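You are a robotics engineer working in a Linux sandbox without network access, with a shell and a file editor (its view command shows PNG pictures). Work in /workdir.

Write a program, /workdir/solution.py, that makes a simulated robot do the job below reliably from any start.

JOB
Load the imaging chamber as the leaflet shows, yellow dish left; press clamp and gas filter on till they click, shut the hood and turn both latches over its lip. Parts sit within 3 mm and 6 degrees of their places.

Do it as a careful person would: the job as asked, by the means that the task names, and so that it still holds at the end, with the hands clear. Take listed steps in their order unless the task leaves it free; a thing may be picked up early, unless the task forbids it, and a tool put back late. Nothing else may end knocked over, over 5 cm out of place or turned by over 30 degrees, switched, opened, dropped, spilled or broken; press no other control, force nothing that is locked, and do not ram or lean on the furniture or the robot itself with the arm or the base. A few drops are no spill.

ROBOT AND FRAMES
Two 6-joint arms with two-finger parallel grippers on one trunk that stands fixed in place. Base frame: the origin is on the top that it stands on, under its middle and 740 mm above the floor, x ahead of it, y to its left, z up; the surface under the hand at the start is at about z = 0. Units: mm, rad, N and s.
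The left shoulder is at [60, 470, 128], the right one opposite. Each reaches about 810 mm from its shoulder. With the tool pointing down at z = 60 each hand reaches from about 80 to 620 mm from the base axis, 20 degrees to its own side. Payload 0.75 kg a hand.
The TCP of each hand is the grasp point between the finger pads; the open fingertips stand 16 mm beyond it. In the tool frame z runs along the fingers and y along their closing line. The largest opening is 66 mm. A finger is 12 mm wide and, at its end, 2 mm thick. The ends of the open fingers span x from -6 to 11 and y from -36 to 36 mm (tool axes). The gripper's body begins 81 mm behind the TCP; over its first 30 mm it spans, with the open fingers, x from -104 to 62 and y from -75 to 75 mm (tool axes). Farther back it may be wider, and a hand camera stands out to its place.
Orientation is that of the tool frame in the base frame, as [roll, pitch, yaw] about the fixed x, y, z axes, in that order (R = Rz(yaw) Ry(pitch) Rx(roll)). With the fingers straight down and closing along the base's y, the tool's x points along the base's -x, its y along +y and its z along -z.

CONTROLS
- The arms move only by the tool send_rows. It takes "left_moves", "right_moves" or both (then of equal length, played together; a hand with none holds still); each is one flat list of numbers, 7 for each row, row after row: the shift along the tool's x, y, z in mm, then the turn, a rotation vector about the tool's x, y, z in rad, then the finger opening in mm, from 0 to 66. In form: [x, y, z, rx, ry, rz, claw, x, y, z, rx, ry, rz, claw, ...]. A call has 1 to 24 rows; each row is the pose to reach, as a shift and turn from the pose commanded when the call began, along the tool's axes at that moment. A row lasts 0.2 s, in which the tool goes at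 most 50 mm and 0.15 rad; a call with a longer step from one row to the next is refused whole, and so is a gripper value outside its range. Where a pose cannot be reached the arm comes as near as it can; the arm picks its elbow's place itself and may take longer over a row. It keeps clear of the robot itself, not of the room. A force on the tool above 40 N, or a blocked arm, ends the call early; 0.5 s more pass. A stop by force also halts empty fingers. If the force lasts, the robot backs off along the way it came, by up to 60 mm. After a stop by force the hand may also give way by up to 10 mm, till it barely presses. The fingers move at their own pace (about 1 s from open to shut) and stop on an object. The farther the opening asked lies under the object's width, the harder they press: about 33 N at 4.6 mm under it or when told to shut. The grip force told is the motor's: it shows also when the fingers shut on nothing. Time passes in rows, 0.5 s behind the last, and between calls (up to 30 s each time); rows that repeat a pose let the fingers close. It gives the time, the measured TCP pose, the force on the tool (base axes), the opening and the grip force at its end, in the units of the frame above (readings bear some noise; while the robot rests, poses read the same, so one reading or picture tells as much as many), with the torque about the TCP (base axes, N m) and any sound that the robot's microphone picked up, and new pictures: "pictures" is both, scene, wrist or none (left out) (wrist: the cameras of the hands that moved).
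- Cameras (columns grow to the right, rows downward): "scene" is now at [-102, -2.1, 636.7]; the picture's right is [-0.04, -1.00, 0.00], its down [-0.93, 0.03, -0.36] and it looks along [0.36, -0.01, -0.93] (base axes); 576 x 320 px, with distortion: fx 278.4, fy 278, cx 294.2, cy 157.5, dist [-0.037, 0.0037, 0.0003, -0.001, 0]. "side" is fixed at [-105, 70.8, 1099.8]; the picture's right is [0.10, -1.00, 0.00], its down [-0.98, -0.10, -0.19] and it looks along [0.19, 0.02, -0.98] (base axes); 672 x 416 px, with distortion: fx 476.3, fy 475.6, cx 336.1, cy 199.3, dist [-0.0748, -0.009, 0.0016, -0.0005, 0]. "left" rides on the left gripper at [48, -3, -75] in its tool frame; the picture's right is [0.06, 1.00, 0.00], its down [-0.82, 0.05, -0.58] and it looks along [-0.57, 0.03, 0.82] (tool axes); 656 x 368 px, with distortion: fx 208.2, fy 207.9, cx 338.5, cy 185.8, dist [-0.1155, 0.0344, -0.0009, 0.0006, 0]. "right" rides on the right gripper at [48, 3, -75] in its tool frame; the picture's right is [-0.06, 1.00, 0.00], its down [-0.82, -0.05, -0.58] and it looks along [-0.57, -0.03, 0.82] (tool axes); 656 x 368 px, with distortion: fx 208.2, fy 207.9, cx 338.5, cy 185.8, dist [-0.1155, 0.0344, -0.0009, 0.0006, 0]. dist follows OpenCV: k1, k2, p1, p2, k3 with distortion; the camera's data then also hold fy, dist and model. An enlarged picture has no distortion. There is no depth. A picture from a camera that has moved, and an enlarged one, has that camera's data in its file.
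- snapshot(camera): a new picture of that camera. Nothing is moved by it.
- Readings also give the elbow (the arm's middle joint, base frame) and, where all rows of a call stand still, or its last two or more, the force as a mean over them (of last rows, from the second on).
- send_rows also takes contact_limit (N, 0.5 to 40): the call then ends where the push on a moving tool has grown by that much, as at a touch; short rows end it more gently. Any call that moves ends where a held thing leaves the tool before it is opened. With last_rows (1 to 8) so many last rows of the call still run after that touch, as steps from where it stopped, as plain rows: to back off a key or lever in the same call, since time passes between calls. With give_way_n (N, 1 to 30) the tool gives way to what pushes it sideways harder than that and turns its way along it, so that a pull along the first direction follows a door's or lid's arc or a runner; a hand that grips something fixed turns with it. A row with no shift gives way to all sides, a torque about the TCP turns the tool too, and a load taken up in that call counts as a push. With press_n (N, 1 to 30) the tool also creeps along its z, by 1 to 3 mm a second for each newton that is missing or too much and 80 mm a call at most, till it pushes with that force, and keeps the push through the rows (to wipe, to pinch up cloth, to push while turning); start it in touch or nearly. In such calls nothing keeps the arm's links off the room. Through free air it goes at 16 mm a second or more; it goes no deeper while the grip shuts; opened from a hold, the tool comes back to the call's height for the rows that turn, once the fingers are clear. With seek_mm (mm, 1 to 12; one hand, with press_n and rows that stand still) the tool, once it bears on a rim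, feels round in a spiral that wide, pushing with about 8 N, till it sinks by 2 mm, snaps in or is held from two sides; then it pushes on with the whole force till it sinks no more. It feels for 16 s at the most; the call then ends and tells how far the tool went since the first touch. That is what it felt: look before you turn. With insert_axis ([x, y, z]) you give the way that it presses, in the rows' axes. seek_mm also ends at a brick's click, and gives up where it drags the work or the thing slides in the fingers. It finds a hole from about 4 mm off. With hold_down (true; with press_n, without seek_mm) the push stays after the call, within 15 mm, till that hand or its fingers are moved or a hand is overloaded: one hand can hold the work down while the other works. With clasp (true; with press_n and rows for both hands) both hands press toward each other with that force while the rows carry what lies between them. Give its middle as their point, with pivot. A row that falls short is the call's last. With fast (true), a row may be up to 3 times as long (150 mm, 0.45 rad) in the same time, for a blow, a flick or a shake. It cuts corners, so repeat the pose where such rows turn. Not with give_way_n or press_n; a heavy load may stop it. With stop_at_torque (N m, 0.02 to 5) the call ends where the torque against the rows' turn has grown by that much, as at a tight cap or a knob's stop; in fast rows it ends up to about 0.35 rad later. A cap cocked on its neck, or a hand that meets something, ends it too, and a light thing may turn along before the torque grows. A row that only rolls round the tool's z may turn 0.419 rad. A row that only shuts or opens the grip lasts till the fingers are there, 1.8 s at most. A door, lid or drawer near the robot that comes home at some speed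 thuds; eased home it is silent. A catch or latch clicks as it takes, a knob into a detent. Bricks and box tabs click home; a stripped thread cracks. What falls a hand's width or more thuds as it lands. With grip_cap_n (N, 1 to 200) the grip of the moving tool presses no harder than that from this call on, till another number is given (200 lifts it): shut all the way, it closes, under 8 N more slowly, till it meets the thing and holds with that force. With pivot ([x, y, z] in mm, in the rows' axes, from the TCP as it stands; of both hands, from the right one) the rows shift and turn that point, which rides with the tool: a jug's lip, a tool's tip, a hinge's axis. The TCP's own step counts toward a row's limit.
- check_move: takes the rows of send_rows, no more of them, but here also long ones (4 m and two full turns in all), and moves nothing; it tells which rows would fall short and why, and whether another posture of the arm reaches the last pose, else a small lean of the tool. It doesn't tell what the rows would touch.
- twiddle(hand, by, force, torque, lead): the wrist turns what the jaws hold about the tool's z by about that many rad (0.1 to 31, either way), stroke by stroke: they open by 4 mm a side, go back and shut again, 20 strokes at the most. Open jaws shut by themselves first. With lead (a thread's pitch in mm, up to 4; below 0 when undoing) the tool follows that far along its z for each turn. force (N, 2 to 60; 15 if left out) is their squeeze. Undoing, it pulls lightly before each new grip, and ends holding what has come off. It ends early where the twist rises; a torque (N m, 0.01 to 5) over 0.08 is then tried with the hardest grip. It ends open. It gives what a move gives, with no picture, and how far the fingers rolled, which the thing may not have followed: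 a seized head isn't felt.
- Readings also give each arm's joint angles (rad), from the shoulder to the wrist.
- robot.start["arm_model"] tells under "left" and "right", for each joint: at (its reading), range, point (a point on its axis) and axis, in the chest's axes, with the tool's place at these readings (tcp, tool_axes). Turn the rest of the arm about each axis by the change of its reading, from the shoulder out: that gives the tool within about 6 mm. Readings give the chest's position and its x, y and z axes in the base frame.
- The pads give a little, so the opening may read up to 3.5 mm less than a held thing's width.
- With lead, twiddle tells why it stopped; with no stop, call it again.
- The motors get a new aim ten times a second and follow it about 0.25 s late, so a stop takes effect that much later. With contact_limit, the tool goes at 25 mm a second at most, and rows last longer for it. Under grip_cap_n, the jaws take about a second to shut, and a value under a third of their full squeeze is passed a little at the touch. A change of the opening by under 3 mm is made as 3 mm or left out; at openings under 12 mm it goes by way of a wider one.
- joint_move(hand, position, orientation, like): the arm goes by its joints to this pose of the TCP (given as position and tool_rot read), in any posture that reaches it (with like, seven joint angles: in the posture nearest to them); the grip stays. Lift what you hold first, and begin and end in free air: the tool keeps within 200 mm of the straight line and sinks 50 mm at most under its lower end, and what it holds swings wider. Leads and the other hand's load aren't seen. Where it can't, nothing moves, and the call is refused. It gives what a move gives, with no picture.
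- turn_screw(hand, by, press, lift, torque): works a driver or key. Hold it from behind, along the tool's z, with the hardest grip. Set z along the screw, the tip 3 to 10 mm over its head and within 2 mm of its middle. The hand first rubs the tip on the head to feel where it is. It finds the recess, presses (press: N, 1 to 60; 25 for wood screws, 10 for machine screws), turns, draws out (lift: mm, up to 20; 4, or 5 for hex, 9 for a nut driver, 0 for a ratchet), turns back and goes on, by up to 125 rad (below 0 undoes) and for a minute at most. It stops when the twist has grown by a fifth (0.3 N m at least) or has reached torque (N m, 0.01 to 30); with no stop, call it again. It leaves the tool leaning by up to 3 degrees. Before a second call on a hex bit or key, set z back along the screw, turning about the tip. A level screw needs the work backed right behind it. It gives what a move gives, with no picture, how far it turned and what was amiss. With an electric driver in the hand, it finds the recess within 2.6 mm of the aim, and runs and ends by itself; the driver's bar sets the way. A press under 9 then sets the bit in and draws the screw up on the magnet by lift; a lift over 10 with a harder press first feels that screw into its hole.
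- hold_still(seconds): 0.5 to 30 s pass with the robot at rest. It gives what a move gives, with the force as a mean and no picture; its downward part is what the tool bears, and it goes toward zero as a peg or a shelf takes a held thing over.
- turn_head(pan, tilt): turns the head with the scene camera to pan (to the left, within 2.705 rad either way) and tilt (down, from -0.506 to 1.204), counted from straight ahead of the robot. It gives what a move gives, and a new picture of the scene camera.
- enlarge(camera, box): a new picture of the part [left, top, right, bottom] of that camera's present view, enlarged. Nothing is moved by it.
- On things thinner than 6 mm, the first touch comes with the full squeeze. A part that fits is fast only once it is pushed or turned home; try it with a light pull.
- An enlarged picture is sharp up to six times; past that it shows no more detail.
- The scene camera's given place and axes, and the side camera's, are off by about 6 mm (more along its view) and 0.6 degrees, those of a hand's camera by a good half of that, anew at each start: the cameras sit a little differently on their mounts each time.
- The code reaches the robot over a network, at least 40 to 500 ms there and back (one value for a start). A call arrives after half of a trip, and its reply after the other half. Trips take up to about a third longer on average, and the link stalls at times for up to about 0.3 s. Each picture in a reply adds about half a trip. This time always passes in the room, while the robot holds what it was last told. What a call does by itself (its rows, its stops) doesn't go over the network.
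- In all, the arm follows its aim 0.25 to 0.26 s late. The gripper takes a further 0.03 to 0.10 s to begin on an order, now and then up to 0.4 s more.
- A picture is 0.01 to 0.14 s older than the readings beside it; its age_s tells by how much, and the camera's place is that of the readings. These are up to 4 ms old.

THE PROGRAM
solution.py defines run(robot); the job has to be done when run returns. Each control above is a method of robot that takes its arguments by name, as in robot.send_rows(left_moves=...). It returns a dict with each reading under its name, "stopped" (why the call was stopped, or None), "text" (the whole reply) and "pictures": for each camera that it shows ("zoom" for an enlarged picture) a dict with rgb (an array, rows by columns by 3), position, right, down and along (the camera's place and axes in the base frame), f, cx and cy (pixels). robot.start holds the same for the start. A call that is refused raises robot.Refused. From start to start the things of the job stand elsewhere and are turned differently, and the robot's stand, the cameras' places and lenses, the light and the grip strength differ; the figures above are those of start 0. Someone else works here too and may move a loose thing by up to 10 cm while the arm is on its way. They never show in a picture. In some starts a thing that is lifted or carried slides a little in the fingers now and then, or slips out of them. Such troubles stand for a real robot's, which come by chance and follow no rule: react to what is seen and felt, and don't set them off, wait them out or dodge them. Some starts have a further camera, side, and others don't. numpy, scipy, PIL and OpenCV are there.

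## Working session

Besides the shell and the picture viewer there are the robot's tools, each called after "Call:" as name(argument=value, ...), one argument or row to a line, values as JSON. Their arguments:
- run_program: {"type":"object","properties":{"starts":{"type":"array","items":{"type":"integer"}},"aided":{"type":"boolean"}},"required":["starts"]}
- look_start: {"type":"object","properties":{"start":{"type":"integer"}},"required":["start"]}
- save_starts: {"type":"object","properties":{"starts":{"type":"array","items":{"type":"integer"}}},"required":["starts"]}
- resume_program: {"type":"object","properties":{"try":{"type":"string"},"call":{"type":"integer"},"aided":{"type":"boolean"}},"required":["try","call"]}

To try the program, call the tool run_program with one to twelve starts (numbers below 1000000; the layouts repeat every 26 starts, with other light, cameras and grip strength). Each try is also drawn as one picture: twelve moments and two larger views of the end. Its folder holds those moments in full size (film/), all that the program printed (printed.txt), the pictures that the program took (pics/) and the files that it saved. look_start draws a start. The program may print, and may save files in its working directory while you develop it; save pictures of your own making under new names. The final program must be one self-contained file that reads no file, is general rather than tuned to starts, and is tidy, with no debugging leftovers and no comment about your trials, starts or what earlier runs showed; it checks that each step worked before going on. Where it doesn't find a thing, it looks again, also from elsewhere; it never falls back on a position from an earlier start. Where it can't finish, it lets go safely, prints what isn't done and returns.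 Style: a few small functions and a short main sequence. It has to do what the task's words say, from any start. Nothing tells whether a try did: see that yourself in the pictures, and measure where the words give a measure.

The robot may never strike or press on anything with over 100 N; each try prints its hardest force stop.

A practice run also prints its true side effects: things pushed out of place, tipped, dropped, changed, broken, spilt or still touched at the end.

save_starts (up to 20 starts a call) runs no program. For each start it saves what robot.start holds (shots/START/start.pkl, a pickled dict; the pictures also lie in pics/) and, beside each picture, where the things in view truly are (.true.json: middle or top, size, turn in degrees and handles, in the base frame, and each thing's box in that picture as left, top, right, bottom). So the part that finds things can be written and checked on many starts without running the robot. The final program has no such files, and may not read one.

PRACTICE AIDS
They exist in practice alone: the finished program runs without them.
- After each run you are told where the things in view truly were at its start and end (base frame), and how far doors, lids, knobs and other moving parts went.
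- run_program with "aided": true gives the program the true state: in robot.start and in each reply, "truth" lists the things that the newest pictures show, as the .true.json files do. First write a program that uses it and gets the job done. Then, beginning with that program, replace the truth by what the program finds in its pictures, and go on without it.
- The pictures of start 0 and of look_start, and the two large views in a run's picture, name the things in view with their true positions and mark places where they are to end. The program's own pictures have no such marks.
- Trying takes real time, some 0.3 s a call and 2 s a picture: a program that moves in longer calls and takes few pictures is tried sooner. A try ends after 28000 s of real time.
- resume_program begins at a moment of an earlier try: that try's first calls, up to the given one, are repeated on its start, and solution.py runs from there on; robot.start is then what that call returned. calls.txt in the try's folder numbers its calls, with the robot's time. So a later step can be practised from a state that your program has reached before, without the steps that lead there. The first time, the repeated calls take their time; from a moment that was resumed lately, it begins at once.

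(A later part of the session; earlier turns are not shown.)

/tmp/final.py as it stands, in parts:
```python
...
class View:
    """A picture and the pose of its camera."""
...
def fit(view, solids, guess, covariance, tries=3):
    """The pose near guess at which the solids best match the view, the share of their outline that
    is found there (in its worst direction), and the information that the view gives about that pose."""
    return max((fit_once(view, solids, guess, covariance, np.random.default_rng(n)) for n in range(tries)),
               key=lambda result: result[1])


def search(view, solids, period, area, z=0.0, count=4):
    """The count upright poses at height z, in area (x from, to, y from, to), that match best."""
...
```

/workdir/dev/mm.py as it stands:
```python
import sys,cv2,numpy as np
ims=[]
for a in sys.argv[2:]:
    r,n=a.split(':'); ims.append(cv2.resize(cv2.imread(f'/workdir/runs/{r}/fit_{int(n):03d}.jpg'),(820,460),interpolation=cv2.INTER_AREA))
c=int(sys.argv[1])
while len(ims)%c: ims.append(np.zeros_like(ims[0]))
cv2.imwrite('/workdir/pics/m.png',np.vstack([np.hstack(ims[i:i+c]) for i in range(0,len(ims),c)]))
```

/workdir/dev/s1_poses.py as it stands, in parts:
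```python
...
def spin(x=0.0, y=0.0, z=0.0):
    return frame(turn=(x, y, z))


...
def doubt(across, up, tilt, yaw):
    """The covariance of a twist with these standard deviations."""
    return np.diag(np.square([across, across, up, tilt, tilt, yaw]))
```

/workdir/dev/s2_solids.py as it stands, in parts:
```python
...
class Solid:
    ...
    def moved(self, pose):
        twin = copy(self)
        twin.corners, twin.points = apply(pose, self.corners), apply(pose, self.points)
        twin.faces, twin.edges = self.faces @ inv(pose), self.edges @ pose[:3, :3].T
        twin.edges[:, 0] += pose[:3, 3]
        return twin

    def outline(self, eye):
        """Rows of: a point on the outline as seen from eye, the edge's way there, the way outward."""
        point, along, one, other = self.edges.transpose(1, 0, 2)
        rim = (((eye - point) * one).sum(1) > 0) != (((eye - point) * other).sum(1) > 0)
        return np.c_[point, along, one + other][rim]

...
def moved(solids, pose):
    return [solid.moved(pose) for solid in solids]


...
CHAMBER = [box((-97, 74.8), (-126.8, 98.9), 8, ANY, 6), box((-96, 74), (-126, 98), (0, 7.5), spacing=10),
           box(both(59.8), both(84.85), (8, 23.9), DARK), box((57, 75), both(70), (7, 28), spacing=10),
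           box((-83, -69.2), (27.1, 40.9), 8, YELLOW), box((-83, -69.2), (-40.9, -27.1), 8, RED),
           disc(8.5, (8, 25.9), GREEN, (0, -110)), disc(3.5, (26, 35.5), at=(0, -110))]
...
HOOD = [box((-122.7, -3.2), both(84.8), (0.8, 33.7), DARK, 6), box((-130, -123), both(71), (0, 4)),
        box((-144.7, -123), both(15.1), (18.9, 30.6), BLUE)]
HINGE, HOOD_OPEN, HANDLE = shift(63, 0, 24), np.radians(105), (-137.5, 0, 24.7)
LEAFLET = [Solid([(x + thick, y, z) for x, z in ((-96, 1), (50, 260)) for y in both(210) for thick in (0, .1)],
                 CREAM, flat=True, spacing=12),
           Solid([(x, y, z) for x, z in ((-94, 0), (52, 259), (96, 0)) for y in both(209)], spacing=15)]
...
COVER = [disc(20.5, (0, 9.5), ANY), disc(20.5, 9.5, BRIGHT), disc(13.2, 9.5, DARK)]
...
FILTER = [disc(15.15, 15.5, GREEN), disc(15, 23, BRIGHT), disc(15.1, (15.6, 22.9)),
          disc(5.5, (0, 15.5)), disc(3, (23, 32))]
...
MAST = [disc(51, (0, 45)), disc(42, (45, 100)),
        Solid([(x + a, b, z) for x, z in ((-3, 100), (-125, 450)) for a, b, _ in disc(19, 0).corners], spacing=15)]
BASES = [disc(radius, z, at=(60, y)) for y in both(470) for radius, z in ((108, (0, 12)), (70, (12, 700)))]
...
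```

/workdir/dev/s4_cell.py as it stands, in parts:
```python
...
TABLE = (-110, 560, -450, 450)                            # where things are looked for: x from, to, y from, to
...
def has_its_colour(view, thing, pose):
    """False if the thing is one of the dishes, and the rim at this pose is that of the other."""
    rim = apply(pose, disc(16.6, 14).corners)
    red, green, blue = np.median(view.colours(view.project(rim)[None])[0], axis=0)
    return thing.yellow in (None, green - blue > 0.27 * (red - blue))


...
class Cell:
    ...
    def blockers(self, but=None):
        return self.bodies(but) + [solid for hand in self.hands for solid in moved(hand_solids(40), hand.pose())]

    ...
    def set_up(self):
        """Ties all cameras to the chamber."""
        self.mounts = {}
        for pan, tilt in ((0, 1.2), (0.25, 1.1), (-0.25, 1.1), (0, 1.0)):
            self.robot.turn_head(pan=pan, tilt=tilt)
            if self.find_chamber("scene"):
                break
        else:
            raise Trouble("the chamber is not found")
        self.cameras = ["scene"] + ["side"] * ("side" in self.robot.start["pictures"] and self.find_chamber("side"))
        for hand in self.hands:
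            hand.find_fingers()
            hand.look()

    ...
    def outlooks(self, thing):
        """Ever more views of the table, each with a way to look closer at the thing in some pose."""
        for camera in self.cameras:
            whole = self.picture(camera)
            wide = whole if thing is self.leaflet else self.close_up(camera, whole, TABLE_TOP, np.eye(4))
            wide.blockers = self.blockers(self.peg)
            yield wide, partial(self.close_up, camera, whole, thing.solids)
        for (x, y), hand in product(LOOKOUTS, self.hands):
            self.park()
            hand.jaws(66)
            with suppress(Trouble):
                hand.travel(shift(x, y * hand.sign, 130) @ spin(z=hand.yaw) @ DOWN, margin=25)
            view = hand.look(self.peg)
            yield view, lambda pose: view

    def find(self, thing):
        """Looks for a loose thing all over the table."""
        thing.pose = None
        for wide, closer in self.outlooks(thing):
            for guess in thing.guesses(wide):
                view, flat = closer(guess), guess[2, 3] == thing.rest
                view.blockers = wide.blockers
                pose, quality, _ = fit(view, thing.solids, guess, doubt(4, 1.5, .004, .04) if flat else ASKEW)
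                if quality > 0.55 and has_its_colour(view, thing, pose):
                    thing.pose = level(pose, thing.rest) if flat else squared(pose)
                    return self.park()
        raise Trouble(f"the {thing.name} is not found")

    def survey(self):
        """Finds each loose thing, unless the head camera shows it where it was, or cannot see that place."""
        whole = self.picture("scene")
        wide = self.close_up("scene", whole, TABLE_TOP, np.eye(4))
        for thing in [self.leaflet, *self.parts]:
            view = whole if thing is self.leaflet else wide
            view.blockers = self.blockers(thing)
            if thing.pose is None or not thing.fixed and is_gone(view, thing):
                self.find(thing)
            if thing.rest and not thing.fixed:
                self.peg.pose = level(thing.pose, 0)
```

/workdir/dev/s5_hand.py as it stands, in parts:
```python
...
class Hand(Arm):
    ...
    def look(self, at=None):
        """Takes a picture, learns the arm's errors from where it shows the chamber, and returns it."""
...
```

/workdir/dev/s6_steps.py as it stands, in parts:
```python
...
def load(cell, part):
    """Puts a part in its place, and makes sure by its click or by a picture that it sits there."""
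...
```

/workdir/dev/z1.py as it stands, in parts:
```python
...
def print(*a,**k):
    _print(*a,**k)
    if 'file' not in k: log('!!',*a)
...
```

```bash
cd /workdir; d=runs/048_start70; n=$(grep -n "TEST: dropped clamp" $d/log.txt | cut -d: -f1); sed -n "$n,\$p" $d/log.txt | grep "CLAMP\|^!!\|plan " | cut -c1-130 | head -50; d=runs/048_start69; n=$(grep -n "TEST: dropped clamp" $d/log.txt | cut -d: -f1); sed -n "$n,\$p" $d/log.txt | grep -v "look err\|marks\|reaches right\|reaches left" | cut -c1-150 | head -50; grep -A12 ">> load gas" runs/048_start66/log.txt | cut -c1-130;  grep "FILTER" runs/048_start66/log.txt | tail -12
```

```text
!! TEST: dropped clamp at share 0.71, [-52.9  63.5  34.3]
    fit 213 CLAMP q=0.06 n=192 d=[-1.9 -1.9 -0.2] [0.  0.  0.7]
    fit 214 CLAMP q=0.14 n=185 d=[ 3.6 -1.4  0.4] [ 0.  0. -0.]
    fit 215 CLAMP q=0.05 n=200 d=[-5.9 -2.9 -0.4] [-0.   0.   0.6]
    fit 216 CLAMP q=0.01 n=211 d=[-1.6  0.  -0.2] [0. 0. 0.]
    fit 217 CLAMP q=0.13 n=123 d=[ 0.7 -5.4 -0.1] [0.  0.  1.6]
    fit 218 CLAMP q=0.23 n=188 d=[-5.1 -2.3 -0.3] [6.2 1.6 3.1]
    fit 219 CLAMP q=0.17 n=153 d=[-2.7 -1.7 -3.1] [-0.6 13.5 -0.3]
    fit 220 CLAMP q=0.16 n=59 d=[ 0.3 -1.3 -0.6] [ 0.8  2.2 -1.5]
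    fit 221 CLAMP q=0.08 n=165 d=[ 4.3 -1.1  3.5] [2.9 0.6 1.9]
    fit 222 CLAMP q=0.22 n=97 d=[0.1 1.9 0.1] [ 0.3 -0.3 -0.3]
    fit 223 CLAMP q=0.10 n=220 d=[ 1.  -0.5  0. ] [ 0.  0. -0.]
    fit 224 CLAMP q=0.02 n=197 d=[0.9 0.6 0. ] [-0.   0.  -0.4]
    fit 225 CLAMP q=0.13 n=185 d=[ 0.2 -3.2 -0. ] [ 0. -0. -0.]
    fit 226 CLAMP q=0.05 n=220 d=[ 0.9 -0.  -0. ] [-0.  0.  0.]
    fit 227 CLAMP q=0.09 n=218 d=[ 0.4 -1.6 -0. ] [ 0. -0. -0.]
    fit 228 CLAMP q=0.20 n=172 d=[-0.6  1.4 -3.7] [ 4.2 -0.3  0.8]
    fit 229 CLAMP q=0.08 n=128 d=[ 1.4 -0.9  0.3] [2.  3.2 0.3]
    fit 230 CLAMP q=0.10 n=206 d=[ 2.6 -0.4  1.6] [ 1.  -0.7  1.5]
    fit 231 CLAMP q=0.19 n=167 d=[ 7.  -3.2  2.9] [ 1.5 10.4 -0.9]
    fit 232 CLAMP q=0.15 n=77 d=[ 1.9 -2.6 -0.2] [0.  1.  1.2]
    fit 234 CLAMP q=0.13 n=119 d=[ 0.9 -5.8 -0.1] [0.  0.  3.2]
    fit 235 CLAMP q=0.04 n=167 d=[ 1.8 -2.9 -0.1] [ 0.   0.  -0.2]
    fit 236 CLAMP q=0.12 n=106 d=[ 0.6 -0.4  0. ] [ 0.   0.  -0.4]
    fit 237 CLAMP q=0.27 n=37 d=[-5.5  3.6  0.6] [-0.  -0.   0.5]
    fit 238 CLAMP q=0.18 n=63 d=[ 1.3 -0.7 -0.1] [0. 0. 0.]
    fit 239 CLAMP q=0.07 n=72 d=[-3.2 -0.7  7.3] [3.6 7.1 0.7]
    fit 240 CLAMP q=0.44 n=155 d=[11.1  5.9  6.5] [-5.2 19.3 -2.1]
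    fit 241 CLAMP q=0.27 n=76 d=[ 5.9 -2.5 -7.1] [-6.   2.6  0.1]
    fit 242 CLAMP q=0.20 n=117 d=[ 0.4 -1.4  1.4] [-2.6 -0.7 -0.4]
    fit 243 CLAMP q=0.19 n=136 d=[ 2.8 -2.5  3.8] [4.2 5.9 1.5]
    fit 245 CLAMP q=0.16 n=88 d=[-0.1 -0.2 -0.1] [ 0. -0.  0.]
    fit 246 CLAMP q=0.13 n=97 d=[ 1.1 -3.9 -0.8] [0. 0. 0.]
    fit 247 CLAMP q=0.07 n=129 d=[-0.7  1.7  0.3] [-0. -0. -0.]
    fit 248 CLAMP q=0.10 n=86 d=[-1.4 -3.3 -0.7] [ 0.  0. -0.]
    fit 249 CLAMP q=0.07 n=94 d=[1.  1.4 0.2] [ 0. -0.  0.]
    fit 250 CLAMP q=0.82 n=13 d=[ 3.1 -0.2 -3.5] [3.1 0.2 0.9]
   plan right yaw 90.0 lean -0.0 [ 2.6  0.  21. ] seat yaw 90.0 2.2s
    fit 254 CLAMP q=0.13 n=178 d=[-2.2  2.2 -0.3] [-5.2 -1.5  0.6]
    fit 255 CLAMP q=0.16 n=209 d=[-0.8 26.7  3.5] [-3.7 10.1 17. ]
!! the clamp is not where it was
    fit 256 CLAMP q=0.07 n=196 d=[-1.7  1.1 -0.1] [-0.   0.   0.8]
    fit 257 CLAMP q=0.14 n=185 d=[ 4.3 -1.   0.5] [ 0.  0. -0.]
    fit 258 CLAMP q=0.06 n=199 d=[ 2.3 -2.7  0.1] [0.  0.  0.1]
    fit 259 CLAMP q=0.02 n=212 d=[-1.9  0.2 -0.2] [-0.  -0.  -0.1]
    fit 260 CLAMP q=0.00 n=211 d=[-0.6 -0.7 -0.1] [ 0.   0.  -0.2]
    fit 261 CLAMP q=0.28 n=131 d=[-2.5 -1.9 -4.8] [ 1.7 -1.5  0.7]
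    fit 262 CLAMP q=0.18 n=151 d=[-0.3 -1.7 -1.1] [ 0.2  5.3 -2.8]
    fit 263 CLAMP q=0.09 n=164 d=[ 4.2 -0.9  3.4] [3.  1.3 1. ]
    fit 264 CLAMP q=0.19 n=75 d=[0.8 0.8 0.4] [ 0.9  0.8 -1.2]
!! TEST: dropped clamp at share 0.84, [-19.2  26.1  39.4]
left t=660 rows 1 at [115.7  -8.2  97.8] F [-2.2 10.9 -0.7] open 0.0 
>> let_go
left t=661 rows 1 at [115.8  -8.3  97.8] F [-1.8 10.8 -0.5] open 10.1 
left t=663 rows 7 at [114.6  -4.  118. ] F [-0.2 -2.8 -7.1] open 10.1 
left t=670 rows 28 at [250.1 468.8 259.3] F [-5.5 -0.9 -6.8] open 10.1 
>> load clamp
    fit 218 CLAMP q=0.12 n=187 d=[3.1 1.8 0.3] [-0.  0. -0.]
    fit 219 CLAMP q=0.02 n=173 d=[-2.7 -2.1 -0.1] [ 0. -0.  0.]
    fit 220 CLAMP q=0.02 n=210 d=[-2.2  0.4 -0.3] [-0. -0. -0.]
    fit 221 CLAMP q=0.04 n=154 d=[2.6 0.8 0.3] [ 0.  0. -0.]
    fit 222 CLAMP q=0.03 n=127 d=[1.8 0.8 0.2] [-0.  0.  0.]
    fit 223 CLAMP q=0.21 n=172 d=[-1.8  2.5 -0.8] [ 7.7 -1.1  2. ]
    fit 224 CLAMP q=0.60 n=198 d=[-1.2 -0.   6.3] [-2.5 -3.8  0.3]
    fit 225 FILTER q=0.70 n=48 d=[-0.4 -0.1 -0. ] [-0. -0.  0.]
>> plan_grip clamp
   plan right yaw 87.0 lean -18.0 [-2.4 -0.6 22.6] seat yaw 105.0 3.7s
>> pick clamp
right t=683 rows 1 at [ 240.4 -475.7  257.4] F [-1.7  0.4 -1.9] open 38.2 
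right t=684 rows 1 at [ 240.4 -475.7  257.4] F [-1.4  0.6 -1.8] open 38.2 
right t=692 rows 28 at [ 88.9 -25.  102.1] F [ -0.8 -10.3  -0.3] open 38.2 
right t=692 rows 1 at [ 88.9 -24.8 102.2] F [-0.9 -9.2 -0.5] open 38.2 
    fit 228 CLAMP q=0.27 n=187 d=[ 3.7 -1.1 -2.3] [ 5.7 -8.9  2. ]
    fit 229 CLAMP q=0.87 n=202 d=[ 1.8 -0.5 -2.1] [  1.3 -25.2   1.6]
>> offset clamp
   offset 6.64 13.12 [ 1.8 -0.5 -2.1] [  1.3 -25.2   1.6]
right t=699 rows 24 at [ 80.8 -27.1  71.1] F [-1.1  1.2  4.6] open 38.2 
right t=700 rows 6 at [ 81.3 -27.8  71.5] F [-0.1  0.2 -4.9] open 38.2  right hand out of reach, approached as far as the arm can: row 1 (row 1: the a
  settled miss [-0.9  1.8  0.5] [ 0.4 -0.   0.1] sag [0. 0. 0. 0. 0. 0.]
!! the right hand was stopped: out of reach
>> let_go
right t=701 rows 1 at [ 81.3 -27.4  72. ] F [ 1.   0.1 -3. ] open 47.0 
right t=703 rows 7 at [ 67.6 -33.7  95.7] F [ 0.   2.3 -7.7] open 47.2 
right t=711 rows 29 at [ 250.3 -469.8  250.6] F [-5.9  0.2 -7.3] open 47.2 
>> load clamp
    fit 230 CLAMP q=0.99 n=207 d=[-0.5 -0.1 -0.1] [-0. -0.  0.]
    fit 231 FILTER q=0.70 n=48 d=[-0.4 -0.1 -0. ] [-0. -0. -0.]
>> plan_grip clamp
!! no hand reaches the clamp and its place
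>> load clamp
    fit 232 CLAMP q=0.99 n=207 d=[-0.5 -0.1 -0.1] [-0. -0.  0.]
    fit 233 FILTER q=0.70 n=48 d=[-0.5 -0.1 -0. ] [-0. -0. -0.]
>> plan_grip clamp
!! no hand reaches the clamp and its place
>> load clamp
    fit 234 CLAMP q=0.99 n=207 d=[-0.5 -0.1 -0.1] [-0. -0.  0.]
    fit 235 FILTER q=0.68 n=48 d=[-0.5 -0.1 -0. ] [-0. -0.  0.]
>> plan_grip clamp
!! no hand reaches the clamp and its place
>> load clamp
>> load gas filter
    fit 262 FILTER q=0.64 n=49 d=[-0.2  0.1 -0. ] [-0. -0. -0.]
>> plan_grip gas filter
   plan right yaw 90.0 lean -0.0 [ 0.   2.6 26. ] seat yaw 90.0 1.1s
>> pick gas filter
right t=786 rows 1 at [ 245.7 -471.5  254.4] F [-1.7  0.3 -1.5] open 46.6 
right t=787 rows 1 at [ 245.8 -471.5  254.5] F [-1.5 -0.3 -1.8] open 46.6 
    fit 263 marks q=0.76 n=1028 d=[0.7 2.8 3.5] [ 0.3 -0.1 -0. ]
  look err [ 0.5 -0.5  0.4 -1.5  0.5  3.4] [-0.1  0.7 -3.3]
right t=792 rows 20 at [ 283.4 -196.2   89.9] F [-5.3 -5.4  1.6] open 46.6 
right t=793 rows 1 at [ 283.5 -196.    90. ] F [-5.  -5.4  1.9] open 46.6 
    fit 264 marks q=0.71 n=477 d=[-0.8 -2.7 -1.9] [-0.3 -0.1  0.3]
  look err [ 0.5 -0.5  0.2 -1.2  0.5  3.7] [-0.2  0.9 -3.5]
    fit 204 FILTER q=0.94 n=49 d=[0.9 0.1 0.1] [-0. -0. -0.]
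    fit 225 FILTER q=0.64 n=49 d=[-0.2  0.1 -0. ] [-0. -0. -0.]
    fit 242 FILTER q=0.68 n=49 d=[-0.2  0.1 -0. ] [-0. -0. -0.]
    fit 262 FILTER q=0.64 n=49 d=[-0.2  0.1 -0. ] [-0. -0. -0.]
    fit 265 FILTER q=0.71 n=44 d=[ 0.5 -0.1 -1.9] [-0.1  0.  -0. ]
    fit 267 FILTER q=0.93 n=45 d=[ 0.3  0.3 -0.2] [-0.1  0.  -0. ]
    fit 269 FILTER q=0.67 n=45 d=[ 0.1 -0.1 -0. ] [0. 0. 0.]
    fit 271 FILTER q=0.62 n=36 d=[ 0.8  0.3 -0.1] [0.4 0.4 0. ]
    fit 273 FILTER q=0.82 n=36 d=[-0.1  0.3  0. ] [0.6 0.3 0. ]
    fit 275 FILTER q=0.56 n=36 d=[ 0.  -0.1  0.1] [-0. -0.  0.]
    fit 276 FILTER q=0.56 n=36 d=[ 0.  -0.2  0.2] [-0.2 -0.  -0. ]
    fit 278 FILTER q=0.67 n=36 d=[ 0.   0.1 -0.1] [ 0. -0.  0.]
```

```bash
cd /workdir; sed -n '/>> load gas/,/>> line_up/p' runs/048_start66/log.txt | grep -v "look err\|marks" | cut -c1-150; python3 dev/mm.py 2 048_start66:267 048_start66:269 048_start66:271 048_start66:273
```

```text
>> load gas filter
    fit 262 FILTER q=0.64 n=49 d=[-0.2  0.1 -0. ] [-0. -0. -0.]
>> plan_grip gas filter
   plan right yaw 90.0 lean -0.0 [ 0.   2.6 26. ] seat yaw 90.0 1.1s
>> pick gas filter
right t=786 rows 1 at [ 245.7 -471.5  254.4] F [-1.7  0.3 -1.5] open 46.6 
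right t=787 rows 1 at [ 245.8 -471.5  254.5] F [-1.5 -0.3 -1.8] open 46.6 
right t=792 rows 20 at [ 283.4 -196.2   89.9] F [-5.3 -5.4  1.6] open 46.6 
right t=793 rows 1 at [ 283.5 -196.    90. ] F [-5.  -5.4  1.9] open 46.6 
    fit 265 FILTER q=0.71 n=44 d=[ 0.5 -0.1 -1.9] [-0.1  0.  -0. ]
>> offset gas filter
   offset 0.48 -1.89 [ 0.5 -0.1 -1.9] [ 0.  0. -0.]
right t=796 rows 10 at [ 282.4 -195.8   60.2] F [0.4 0.9 5.2] open 46.6 
right t=798 rows 6 at [ 282.6 -198.1   59. ] F [-0.9 -1.5  3.4] open 46.6 
  settled miss [-0.3  0.7  1.1] [-0.1 -0.   0.3] sag [  1.3 -16.2  -8.2  -0.2  -0.5  -0.1]
right t=799 rows 1 at [ 282.5 -198.1   59. ] F [-2.1 -1.5  1.8] open 46.6 
    fit 267 FILTER q=0.93 n=45 d=[ 0.3  0.3 -0.2] [-0.1  0.  -0. ]
>> offset gas filter
   offset 0.81 -2.12 [ 0.8  0.2 -2.1] [ 0.  0. -0.]
right t=802 rows 9 at [ 282.8 -196.7   36.2] F [1.1 0.8 4.9] open 46.6 
  settled miss [-0.2 -0.4 -1.3] [-0.1  0.1  0.1] sag [  1.1 -14.6  -7.8  -0.3  -1.   -0.9]
right t=803 rows 1 at [ 282.7 -196.8   36.1] F [0.5 0.9 4. ] open 46.6 
    fit 269 FILTER q=0.67 n=45 d=[ 0.1 -0.1 -0. ] [0. 0. 0.]
>> offset gas filter
   offset 0.90 -2.14 [ 0.9  0.1 -2.1] [ 0.  0. -0.]
right t=804 rows 3 at [ 283.  -196.6   32.2] F [0.6 1.  5. ] open 46.6 
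right t=806 rows 1 at [ 283.5 -197.1   32. ] F [-2.3 -2.8  4.2] open 29.2 
right t=807 rows 6 at [ 283.9 -196.6   57.4] F [ 1.1  1.3 -8.2] open 29.2 
right t=808 rows 1 at [ 284.  -196.5   57.8] F [ 0.2  0.6 -7.3] open 29.2 
    fit 271 FILTER q=0.62 n=36 d=[ 0.8  0.3 -0.1] [0.4 0.4 0. ]
>> set_down gas filter
right t=811 rows 10 at [215.1 -86.1  81.7] F [ -4.  -10.9  -1.6] open 29.2 
right t=812 rows 1 at [215.1 -85.9  81.7] F [-3.6 -8.3 -0.7] open 29.2 
    fit 273 FILTER q=0.82 n=36 d=[-0.1  0.3  0. ] [0.6 0.3 0. ]
right t=815 rows 6 at [212.8 -87.4  75.9] F [ 0.6 -0.1  4.1] open 29.2 
  settled miss [0.6 0.8 1.3] [ 0.1 -0.   0.1] sag [  0.8 -14.6 -10.1  -0.3   0.3  -2. ]
right t=816 rows 1 at [212.8 -87.5  75.7] F [-0.2 -0.7  4. ] open 29.2 
    fit 275 FILTER q=0.56 n=36 d=[ 0.  -0.1  0.1] [-0. -0.  0.]
    fit 276 FILTER q=0.56 n=36 d=[ 0.  -0.2  0.2] [-0.2 -0.  -0. ]
>> line_up
```

View /workdir/pics/m.png

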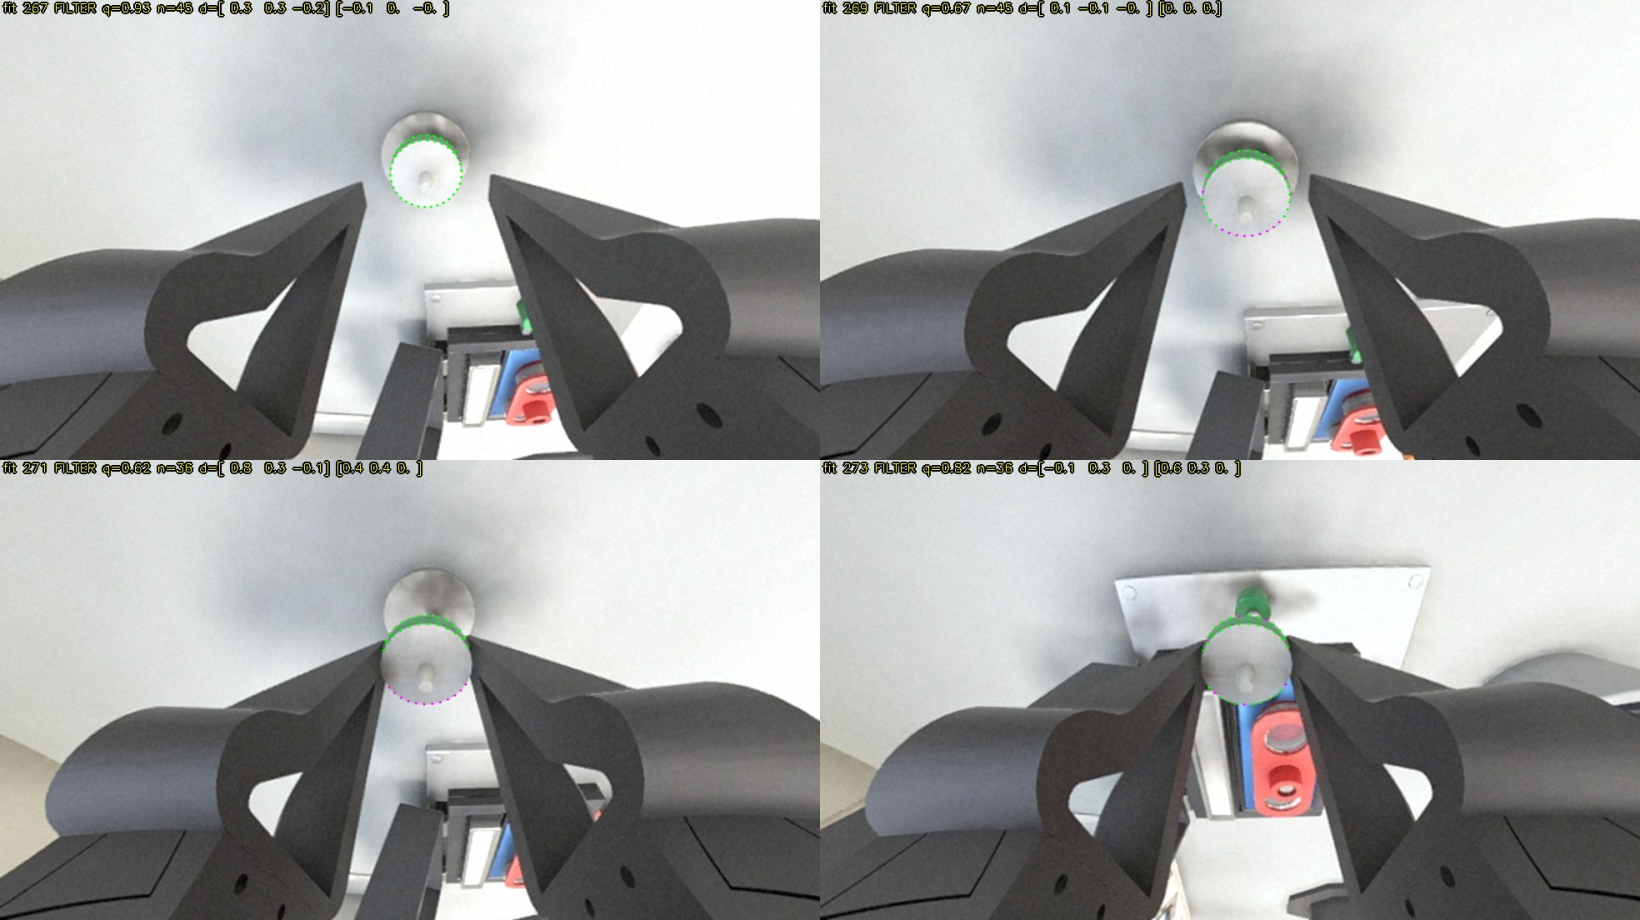

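```bash
cd /workdir; grep -n "FILTER\|^!!\|^>> load\|put_back" runs/048_start66/log.txt | cut -c1-130 | head -48
```

```text
23:>> load trough
33:    fit 15 FILTER q=0.98 n=48 d=[0.5 0.6 0. ] [-0. -0. -0.]
126:>> load carrier
133:    fit 41 FILTER q=0.69 n=48 d=[-0.2  0.  -0. ] [-0. -0.  0.]
173:!! TEST: dropped carrier at share 0.98, [ 1.   7.8 37.3]
179:>> load carrier
191:    fit 62 FILTER q=0.70 n=48 d=[-0.2  0.1 -0. ] [-0. -0. -0.]
280:>> load yellow dish
286:    fit 87 FILTER q=0.70 n=48 d=[-0.2  0.  -0. ] [-0. -0. -0.]
381:>> load red dish
386:    fit 111 FILTER q=0.72 n=48 d=[-0.2  0.  -0. ] [-0. -0. -0.]
476:>> load cover of the yellow dish
480:    fit 134 FILTER q=0.72 n=48 d=[-0.3  0.1 -0. ] [-0. -0.  0.]
571:>> load cover of the red dish
574:    fit 156 FILTER q=0.68 n=48 d=[-0.3  0.  -0. ] [-0. -0. -0.]
616:!! TEST: dropped cover of the red dish at share 0.91, [  3.5 -23.8  22.7]
622:>> load cover of the red dish
625:    fit 168 FILTER q=0.68 n=48 d=[-0.2  0.1 -0. ] [-0. -0. -0.]
664:!! the cover of the red dish is not where it was
666:>> put_back cover of the red dish
687:>> load cover of the red dish
690:    fit 181 FILTER q=0.70 n=48 d=[ 0.3  1.2 -0. ] [-0. -0. -0.]
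732:!! the cover of the red dish has slid or turned in the fingers
734:>> put_back cover of the red dish
756:>> load cover of the red dish
766:    fit 203 FILTER q=0.00 n=48 d=[ 0.  -0.1  0. ] [ 0. -0.  0.]
767:    fit 204 FILTER q=0.94 n=49 d=[0.9 0.1 0.1] [-0. -0. -0.]
853:>> load clamp
855:    fit 225 FILTER q=0.64 n=49 d=[-0.2  0.1 -0. ] [-0. -0. -0.]
896:!! TEST: dropped clamp at share 0.73, [-43.9  52.3  33.6]
902:>> load clamp
910:    fit 242 FILTER q=0.68 n=49 d=[-0.2  0.1 -0. ] [-0. -0. -0.]
1012:>> load gas filter
1013:    fit 262 FILTER q=0.64 n=49 d=[-0.2  0.1 -0. ] [-0. -0. -0.]
1025:    fit 265 FILTER q=0.71 n=44 d=[ 0.5 -0.1 -1.9] [-0.1  0.  -0. ]
1034:    fit 267 FILTER q=0.93 n=45 d=[ 0.3  0.3 -0.2] [-0.1  0.  -0. ]
1042:    fit 269 FILTER q=0.67 n=45 d=[ 0.1 -0.1 -0. ] [0. 0. 0.]
1051:    fit 271 FILTER q=0.62 n=36 d=[ 0.8  0.3 -0.1] [0.4 0.4 0. ]
1057:    fit 273 FILTER q=0.82 n=36 d=[-0.1  0.3  0. ] [0.6 0.3 0. ]
1063:    fit 275 FILTER q=0.56 n=36 d=[ 0.  -0.1  0.1] [-0. -0.  0.]
1064:    fit 276 FILTER q=0.56 n=36 d=[ 0.  -0.2  0.2] [-0.2 -0.  -0. ]
1073:    fit 278 FILTER q=0.67 n=36 d=[ 0.   0.1 -0.1] [ 0. -0.  0.]
1096:!! The chamber is loaded, shut and latched.
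```

```bash
cd /workdir; sed -n '616,770p' runs/048_start66/log.txt | grep -v "look err\|marks\|>> offset\|settled" | cut -c1-140
```

```text
!! TEST: dropped cover of the red dish at share 0.91, [  3.5 -23.8  22.7]
right t=472 rows 1 at [198.1 -32.7  66.4] F [-2.6 -6.4  0.3] open 0.0 
>> let_go
right t=473 rows 1 at [198.4 -32.4  66.4] F [-1.3 -6.3  0.7] open 10.1 
right t=475 rows 6 at [197.7 -32.3  88. ] F [ 1.6  2.8 -6.7] open 10.1 
right t=481 rows 26 at [ 249.2 -470.2  260. ] F [-5.4  1.1 -7. ] open 10.1 
>> load cover of the red dish
    fit 166 COVER q=0.59 n=68 d=[-2.8  2.4 -0.1] [-0. -0. -0.]
    fit 167 CLAMP q=0.97 n=220 d=[ 0.1  0.2 -0. ] [-0.  -0.  -0.1]
    fit 168 FILTER q=0.68 n=48 d=[-0.2  0.1 -0. ] [-0. -0. -0.]
>> plan_grip cover of the red dish
   plan right yaw 60.0 lean -9.0 [ 0.   0.1 20. ] seat yaw 59.0 2.0s
>> pick cover of the red dish
right t=487 rows 1 at [ 244.6 -472.1  255.6] F [ 3.8 -0.3  1. ] open 56.7 
right t=488 rows 1 at [ 244.5 -472.1  255.6] F [ 3.8 -0.4  0.3] open 56.7 
right t=493 rows 20 at [ 290.5 -176.    75.3] F [-6.3 -6.2  1.2] open 56.7 
right t=494 rows 1 at [ 290.6 -175.9   75.3] F [-5.8 -5.4  0.9] open 56.7 
    fit 171 COVER q=0.80 n=47 d=[-1.6 -2.9  4.1] [ 0.  -0.1  0.1]
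   offset 3.25 4.10 [-1.6 -2.9  4.1] [0.  0.  0.1]
right t=497 rows 9 at [ 288.7 -179.5   52.2] F [0.1 1.5 4.3] open 56.7 
right t=498 rows 1 at [ 288.6 -179.6   52.1] F [0.4 1.8 4.7] open 56.7 
    fit 173 COVER q=0.81 n=54 d=[-0.9 -0.2 -0.8] [ 0.2 -0.1 -0. ]
   offset 3.95 3.29 [-2.5 -3.1  3.3] [0. 0. 0.]
right t=500 rows 9 at [ 288.4 -180.    25.8] F [0.5 1.8 4.5] open 56.7 
right t=501 rows 1 at [ 288.3 -180.1   25.6] F [1.2 0.9 5.2] open 56.7 
    fit 175 COVER q=0.62 n=56 d=[ 0.  -0.2 -1.5] [ 0.  -0.1 -0. ]
   offset 4.07 1.77 [-2.4 -3.3  1.8] [0. 0. 0.]
right t=503 rows 3 at [ 288.  -179.9   21.4] F [1.1 0.7 4.5] open 56.7 
right t=505 rows 1 at [ 287.2 -179.3   21.1] F [3.1 4.1 6.9] open 42.2 
right t=507 rows 6 at [ 287.1 -180.1   45.9] F [ 0.9  0.2 -9.4] open 42.2 
right t=508 rows 1 at [ 287.2 -179.9   46.2] F [ 0.5  0.6 -8.3] open 42.2 
    fit 177 COVER q=0.28 n=94 d=[-0.7  0.7 -0.6] [-0.2 -1.  -0.1]
    fit 178 COVER q=0.36 n=96 d=[-0.1  1.6 -1.2] [ 2.4 -1.3 -0.6]
!! the cover of the red dish is not where it was
right t=510 rows 1 at [ 287.8 -179.7   46.7] F [ 0.8  1.8 -8.1] open 42.2 
>> put_back cover of the red dish
right t=510 rows 2 at [ 287.2 -179.8   66. ] F [ 1.4  1.5 -9.3] open 42.2 
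right t=512 rows 4 at [ 287.1 -179.9   80.9] F [ 0.9  1.1 -9.1] open 42.2 
right t=515 rows 13 at [ 285.8 -180.5   31.8] F [0.6 1.8 4.7] open 42.2 
right t=517 rows 6 at [ 286.5 -180.6   31.9] F [1.3 1.7 4.7] open 42.2 
right t=518 rows 1 at [ 286.8 -180.3   29.7] F [2.4 0.3 4.3] open 42.2 
right t=519 rows 1 at [ 286.5 -180.5   28.6] F [1.2 1.5 4.2] open 42.2 
right t=519 rows 1 at [ 287.  -180.3   26.7] F [0.9 1.3 3.6] open 42.2 
right t=520 rows 1 at [ 286.6 -180.7   25.4] F [0.9 1.5 4.3] open 42.2 
right t=521 rows 1 at [ 286.8 -180.6   23.1] F [0.5 0.5 4.3] open 42.2 
right t=522 rows 1 at [ 286.7 -181.    21.9] F [1.1 0.8 3.4] open 42.2 
right t=523 rows 1 at [ 286.5 -180.6   21.2] F [ 0.1 -1.2  6.5] open 42.2 
right t=523 rows 1 at [ 287.2 -180.2   21.2] F [ 0.6  0.5 10. ] open 42.2 
right t=524 rows 1 at [ 287.8 -179.2   21. ] F [-0.3 -1.5 11.4] open 42.2 
right t=525 rows 1 at [ 288.1 -178.9   20.8] F [-0.8 -1.4 14.3] open 42.2 
right t=526 rows 2 at [ 288.3 -178.8   21.1] F [ 0.8 -0.1  6.4] open 42.2 
>> let_go
right t=528 rows 1 at [ 287.8 -178.3   21.2] F [0.8 2.1 0.6] open 51.2 
right t=530 rows 6 at [ 285.3 -180.9   46.6] F [ 0.4  1.  -7.2] open 51.2 
right t=535 rows 22 at [ 245.9 -468.8  262. ] F [-0.4  1.2 -5.5] open 51.2 
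>> load cover of the red dish
    fit 179 COVER q=0.57 n=66 d=[-2.4  2.8 -0.1] [-0. -0. -0.]
    fit 180 CLAMP q=0.96 n=220 d=[ 0.   0.1 -0. ] [ 0.   0.  -0.1]
    fit 181 FILTER q=0.70 n=48 d=[ 0.3  1.2 -0. ] [-0. -0. -0.]
>> plan_grip cover of the red dish
   plan right yaw 75.0 lean -9.0 [ 0.   0.1 20. ] seat yaw 59.0 2.1s
>> pick cover of the red dish
right t=540 rows 1 at [ 245.5 -470.3  256.8] F [-1.1  0.3  1.3] open 57.3 
right t=541 rows 1 at [ 245.5 -470.3  256.7] F [-1.3  0.1  0.8] open 57.3 
right t=546 rows 20 at [ 290.3 -174.1   75. ] F [-5.8 -7.4 -0.6] open 57.3 
right t=547 rows 1 at [ 290.5 -173.9   75.1] F [-4.4 -7.2  1.4] open 57.3 
    fit 184 COVER q=0.58 n=38 d=[-0.3 -2.8  3.7] [ 0.  -0.1 -0.2]
    fit 185 COVER q=0.00 n=28 d=[0. 0. 0.] [0. 0. 0.]
   offset 2.79 3.72 [-0.3 -2.8  3.7] [ 0.   0.  -0.2]
right t=550 rows 9 at [ 290.5 -176.9   52.2] F [1.4 0.6 4.3] open 57.3 
right t=552 rows 6 at [ 289.8 -177.5   51.6] F [-0.6  1.5  3.8] open 57.3 
right t=553 rows 1 at [ 289.7 -177.6   51.5] F [0.  0.3 3.5] open 57.3 
    fit 187 COVER q=0.63 n=43 d=[-0.5 -1.3 -0.6] [ 0.1 -0.1  0. ]
   offset 4.10 3.09 [-0.7 -4.   3.1] [ 0.   0.  -0.2]
right t=556 rows 9 at [ 290.3 -179.8   26.5] F [0.6 0.4 5.2] open 57.3 
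right t=556 rows 1 at [ 290.2 -179.9   26.3] F [0.9 0.9 4.3] open 57.3 
    fit 189 COVER q=0.59 n=48 d=[-0.1 -0.2 -1.3] [ 0.1 -0.1  0. ]
    fit 190 COVER q=0.71 n=44 d=[ 0.1  0.1 -1.7] [ 0.5 -0.7  0.1]
   offset 4.26 1.80 [-0.8 -4.2  1.8] [ 0.   0.  -0.2]
right t=558 rows 3 at [ 289.9 -180.2   21.4] F [1.1 1.  5.1] open 57.3 
right t=560 rows 1 at [ 289.2 -180.5   20.9] F [-5.1 -5.9  2.9] open 42.6 
right t=562 rows 6 at [ 288.5 -179.9   44.8] F [ 0.3  1.5 -9.9] open 42.6 
right t=563 rows 1 at [ 288.7 -179.7   45.1] F [-0.2  2.4 -8.9] open 42.6 
    fit 192 COVER q=0.32 n=98 d=[-0.7 -0.  -0.4] [ 1.3 -0.8  0.2]
    fit 193 COVER q=0.61 n=76 d=[ 5.8 23.  -3.6] [ 0.3 -0.6  0.3]
!! the cover of the red dish has slid or turned in the fingers
right t=565 rows 1 at [ 289.2 -179.6   45. ] F [ 1.7  2.4 -8.5] open 42.6 
>> put_back cover of the red dish
right t=566 rows 2 at [ 289.8 -179.7   64. ] F [ 0.1  0.3 -8.4] open 42.6 
right t=567 rows 4 at [ 283.5 -202.8   84.1] F [ 8.1  9.3 -2. ] open 42.6 
right t=570 rows 13 at [ 283.  -205.2   35.5] F [0.7 1.1 4.4] open 42.6 
right t=572 rows 6 at [ 281.3 -204.9   34.7] F [ 0.4 -0.2  3.8] open 42.6 
right t=574 rows 7 at [ 282.3 -204.3   35.9] F [1.4 0.8 4.5] open 42.6 
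right t=575 rows 1 at [ 282.1 -204.5   34. ] F [0.1 1.1 3.9] open 42.6 
right t=576 rows 1 at [ 281.9 -204.7   32.1] F [0.9 1.4 4. ] open 42.6 
right t=576 rows 1 at [ 281.6 -204.8   30.4] F [-0.6 -0.4  2.6] open 42.6 
right t=577 rows 1 at [ 282.4 -204.4   29.3] F [0.1 0.2 3.6] open 42.6 
right t=578 rows 1 at [ 281.8 -204.8   28.2] F [1.  1.1 4.9] open 42.6 
right t=579 rows 1 at [ 281.6 -204.9   26.5] F [ 0.2 -0.7  3.3] open 42.6 
right t=580 rows 1 at [ 281.8 -204.5   25.1] F [0.  0.3 3.4] open 42.6 
right t=581 rows 1 at [ 282.1 -204.2   24.2] F [0.7 0.5 3.5] open 42.6 
right t=581 rows 1 at [ 282.1 -204.3   22.1] F [-0.7 -0.8  3.3] open 42.6 
right t=582 rows 1 at [ 282.6 -203.7   21. ] F [1.5 0.2 4.1] open 42.6 
right t=583 rows 2 at [ 282.7 -203.7   20.6] F [3.4 3.  4.7] open 42.6 
>> let_go
right t=585 rows 1 at [ 282.1 -204.2   20.7] F [-2.9 -3.  -0.5] open 51.7 
right t=587 rows 6 at [ 281.9 -206.1   46.3] F [ 0.3  0.2 -8.7] open 51.7 
right t=592 rows 20 at [ 248.8 -469.1  262.1] F [ 1.6  0.9 -5.5] open 51.7 
>> load cover of the red dish
    fit 194 COVER q=0.35 n=78 d=[-5.1  2.1 -0.2] [-0.  -0.  -0.1]
    fit 195 COVER q=0.16 n=102 d=[ 1.1  1.3 -0.1] [ 0.  0. -0.]
    fit 196 COVER q=0.05 n=90 d=[ 7.3 -2.2 -0.1] [-0.  0. -0.]
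    fit 197 COVER q=0.03 n=87 d=[ 1.5  3.1 -0. ] [0. 0. 0.]
    fit 198 COVER q=0.05 n=102 d=[ 0.9 -1.4 -0. ] [-0.  -0.   0.1]
    fit 199 COVER q=0.28 n=82 d=[ 4.6 11.3  4.9] [-0.1 -1.4  0.1]
    fit 200 COVER q=0.00 n=0 d=[0. 0. 0.] [0. 0. 0.]
    fit 201 COVER q=0.98 n=59 d=[-1.3  2.2  0. ] [17.3  2.3 -0. ]
    fit 202 CLAMP q=0.94 n=220 d=[ 0.   0.1 -0. ] [ 0.   0.  -0.1]
    fit 203 FILTER q=0.00 n=48 d=[ 0.  -0.1  0. ] [ 0. -0.  0.]
    fit 204 FILTER q=0.94 n=49 d=[0.9 0.1 0.1] [-0. -0. -0.]
>> plan_grip cover of the red dish
   plan left yaw -75.0 lean -18.0 [-0.6  2.4 20.6] seat yaw -76.0 2.5s
>> pick cover of the red dish
```

```bash
cd /workdir/dev; cat > /tmp/d.py <<'E'
import pickle,glob,sys,numpy as np,cv2
from multiprocessing import Pool
src=''.join(open(f).read() for f in sorted(glob.glob('/workdir/dev/s[1-8]_*.py')))
exec(src)
def mk(f):
    v=View.__new__(View); v.rgb=f['rgb'].astype(np.float32); v.focal=f['focal']; v.centre=f['centre']; v.dist=f['dist']; v.pose=f['view']; v.blockers=[]; return v
def one(d):
    try: L=pickle.load(open(d+'/fits.pkl','rb'))
    except Exception as e: return ''
    F=[f for f in L if f['name']=='FILTER']; ch=[f for f in L if f['name']=='marks'][0]['pose']
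    if len(F)<2: return ''
    v=mk(F[1]); v.blockers=MAST+BASES+moved(CHAMBER,ch)+moved(HOOD,ch@HINGE@spin(y=HOOD_OPEN))+moved(LEAFLET,[f for f in L if f['name']=='LEAFLET' and f['q']>.55][0]['pose'])
    G=search(v,FILTER,0,TABLE,8,5)
    return d.split('/')[-1]+' '+' '.join('%.0f:%.2f'%(np.linalg.norm((g-F[1]['pose'])[:2,3]),fit(v,FILTER,g,doubt(4,1.5,.004,.04))[1]) for g in G)
with Pool(4) as p: R=[r for r in p.map(one,sorted(glob.glob('/workdir/runs/04[0-7]_start*'))+sorted(glob.glob('/workdir/runs/03[6-9]_start*'))) if r]
import re
rank=[];fp=[]
for r in R:
    x=[tuple(map(float,t.split(':'))) for t in r.split()[1:]]
    rank.append(next((i for i,(a,q) in enumerate(x) if a<6),9)); fp.append(max(q for a,q in x if a>6))
    if rank[-1]>0 or fp[-1]>.45: print(r)
print(len(R),np.bincount(rank),max(fp))
E
OMP_NUM_THREADS=1 OPENBLAS_NUM_THREADS=1 python3 /tmp/d.py
```

```text
043_start104 1:0.72 509:0.50 443:0.55 412:0.62 417:0.38
043_start105 0:0.63 507:0.44 568:0.39 530:0.14 473:0.58
043_start106 0:0.78 485:0.60 548:0.52 463:0.65 515:0.44
043_start107 1:0.65 568:0.60 507:0.56 514:0.54 453:0.54
043_start108 1:0.66 535:0.37 484:0.44 443:0.44 435:0.53
043_start109 1:0.67 538:0.63 500:0.52 474:0.49 416:0.33
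043_start110 0:0.68 564:0.46 499:0.62 433:0.56 496:0.62
043_start111 1:0.72 534:0.64 479:0.57 467:0.58 403:0.52
043_start87 1:0.65 514:0.48 453:0.47 482:0.54 542:0.43
043_start88 1:0.77 536:0.45 486:0.47 481:0.54 545:0.60
043_start89 0:0.81 547:0.46 506:0.43 393:0.61 456:0.54
043_start90 2:0.65 489:0.46 428:0.47 439:0.51 377:0.57
046_start13 0:0.65 489:0.30 424:0.40 341:0.40 405:0.53
046_start17 1:0.77 463:0.61 445:0.46 457:0.62 396:0.55
046_start20 1:0.65 530:0.32 485:0.45 430:0.55 491:0.46
046_start24 1:0.67 533:0.40 490:0.47 436:0.62 496:0.54
046_start39 1:0.63 488:0.37 423:0.41 406:0.54 470:0.49
046_start40 1:0.70 482:0.50 438:0.44 433:0.48 498:0.39
046_start41 0:0.67 471:0.42 442:0.43 440:0.52 505:0.49
046_start42 0:0.71 525:0.56 461:0.51 478:0.62 538:0.52
046_start43 1:0.72 465:0.60 446:0.58 457:0.65 397:0.58
046_start44 1:0.72 566:0.55 504:0.49 458:0.62 396:0.55
046_start45 1:0.67 513:0.47 461:0.53 402:0.61 463:0.45
046_start50 1:0.66 534:0.47 487:0.42 436:0.57 496:0.52
047_start46 0:0.67 530:0.42 484:0.39 430:0.60 491:0.54
047_start76 1:0.65 533:0.39 490:0.44 435:0.54 496:0.52
036_start35 0:0.62 515:0.49 453:0.47 482:0.54 452:0.07
036_start36 1:0.62 536:0.46 486:0.46 480:0.51 545:0.45
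036_start38 0:0.75 489:0.53 428:0.53 376:0.62 438:0.60
036_start52 0:0.78 508:0.53 443:0.60 412:0.55 473:0.57
036_start53 1:0.65 568:0.33 507:0.35 473:0.51 534:0.52
036_start54 0:0.78 484:0.57 548:0.60 463:0.62 515:0.49
036_start55 1:0.81 568:0.64 506:0.58 514:0.62 453:0.49
036_start56 1:0.65 535:0.37 485:0.37 435:0.61 500:0.46
037_start57 1:0.70 499:0.51 536:0.66 474:0.54 525:0.51
037_start58 0:0.78 565:0.55 499:0.64 433:0.62 497:0.54
037_start59 1:0.85 533:0.57 478:0.44 403:0.53 467:0.49
037_start60 1:0.68 567:0.41 506:0.41 479:0.46 419:0.57
037_start61 1:0.72 514:0.66 452:0.55 481:0.53 542:0.49
037_start62 0:0.64 537:0.53 486:0.49 480:0.54 545:0.37
037_start64 1:0.68 488:0.52 428:0.53 439:0.55 376:0.54
037_start79 0:0.69 568:0.43 508:0.47 473:0.65 534:0.56
037_start80 1:0.67 549:0.41 484:0.53 463:0.52 516:0.44
037_start82 1:0.68 534:0.46 484:0.45 499:0.52 435:0.57
038_start60 1:0.67 567:0.41 506:0.43 479:0.46 419:0.58
038_start61 1:0.72 514:0.62 452:0.55 481:0.53 436:0.15
038_start62 0:0.65 537:0.54 486:0.52 481:0.55 545:0.48
038_start79 0:0.71 568:0.45 508:0.47 473:0.65 534:0.59
038_start83 1:0.89 499:0.48 535:0.59 474:0.57 525:0.54
038_start84 0:0.70 564:0.39 499:0.33 496:0.51 434:0.47
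038_start85 1:0.72 533:0.44 479:0.48 403:0.53 467:0.52
038_start86 1:0.77 566:0.58 505:0.42 419:0.57 479:0.54
52 [52] 0.66
```

```bash
cd /workdir/dev; python3 - <<'E'
def sub(f,a,b):
    s=open(f).read(); assert s.count(a)==1,(f,a); open(f,'w').write(s.replace(a,b))
sub('s4_cell.py','self.blockers(self.peg)','self.blockers()')
sub('s4_cell.py','hand.look(self.peg)','hand.look()')
sub('s4_cell.py','''        thing.pose = None
        for wide, closer''','''        thing.pose = None
        self.peg.pose = None if thing.rest else self.peg.pose
        for wide, closer''')
sub('s4_cell.py','''                if quality > 0.55 and has_its_colour(view, thing, pose):
''','''                seen = len(outline(view, thing.solids, pose)[0])
                if quality > 0.55 and seen > 30 and has_its_colour(view, thing, pose):
''')
sub('s4_cell.py','''        for thing in [self.leaflet, *self.parts]:
''','''        for thing in [self.leaflet, *sorted(self.parts, key=lambda part: part.solids is COVER)]:   # the plainest last
''')
E
sed -n '/def find(self/,$p' s4_cell.py; cd ..; grep -h "fit .* \(LEAFLET\|FILTER\|COVER\|DISH\|CARRIER\|TROUGH\|CLAMP\)" runs/04[3-7]*/log.txt | awk '{split($5,a,"="); if (a[2]<32) c[$3]++} END{for(k in c) print k,c[k]}'; python3 dev/mm.py 2 048_start70:240 048_start70:219 048_start69:224 048_start69:229
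```

```text
    def find(self, thing):
        """Looks for a loose thing all over the table."""
        thing.pose = None
        self.peg.pose = None if thing.rest else self.peg.pose
        for wide, closer in self.outlooks(thing):
            for guess in thing.guesses(wide):
                view, flat = closer(guess), guess[2, 3] == thing.rest
                view.blockers = wide.blockers
                pose, quality, _ = fit(view, thing.solids, guess, doubt(4, 1.5, .004, .04) if flat else ASKEW)
                seen = len(outline(view, thing.solids, pose)[0])
                if quality > 0.55 and seen > 30 and has_its_colour(view, thing, pose):
                    thing.pose = level(pose, thing.rest) if flat else squared(pose)
                    return self.park()
        raise Trouble(f"the {thing.name} is not found")

    def survey(self):
        """Finds each loose thing, unless the head camera shows it where it was, or cannot see that place."""
        whole = self.picture("scene")
        wide = self.close_up("scene", whole, TABLE_TOP, np.eye(4))
        for thing in [self.leaflet, *sorted(self.parts, key=lambda part: part.solids is COVER)]:   # the plainest last
            view = whole if thing is self.leaflet else wide
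            view.blockers = self.blockers(thing)
            if thing.pose is None or not thing.fixed and is_gone(view, thing):
                self.find(thing)
            if thing.rest and not thing.fixed:
                self.peg.pose = level(thing.pose, 0)
```

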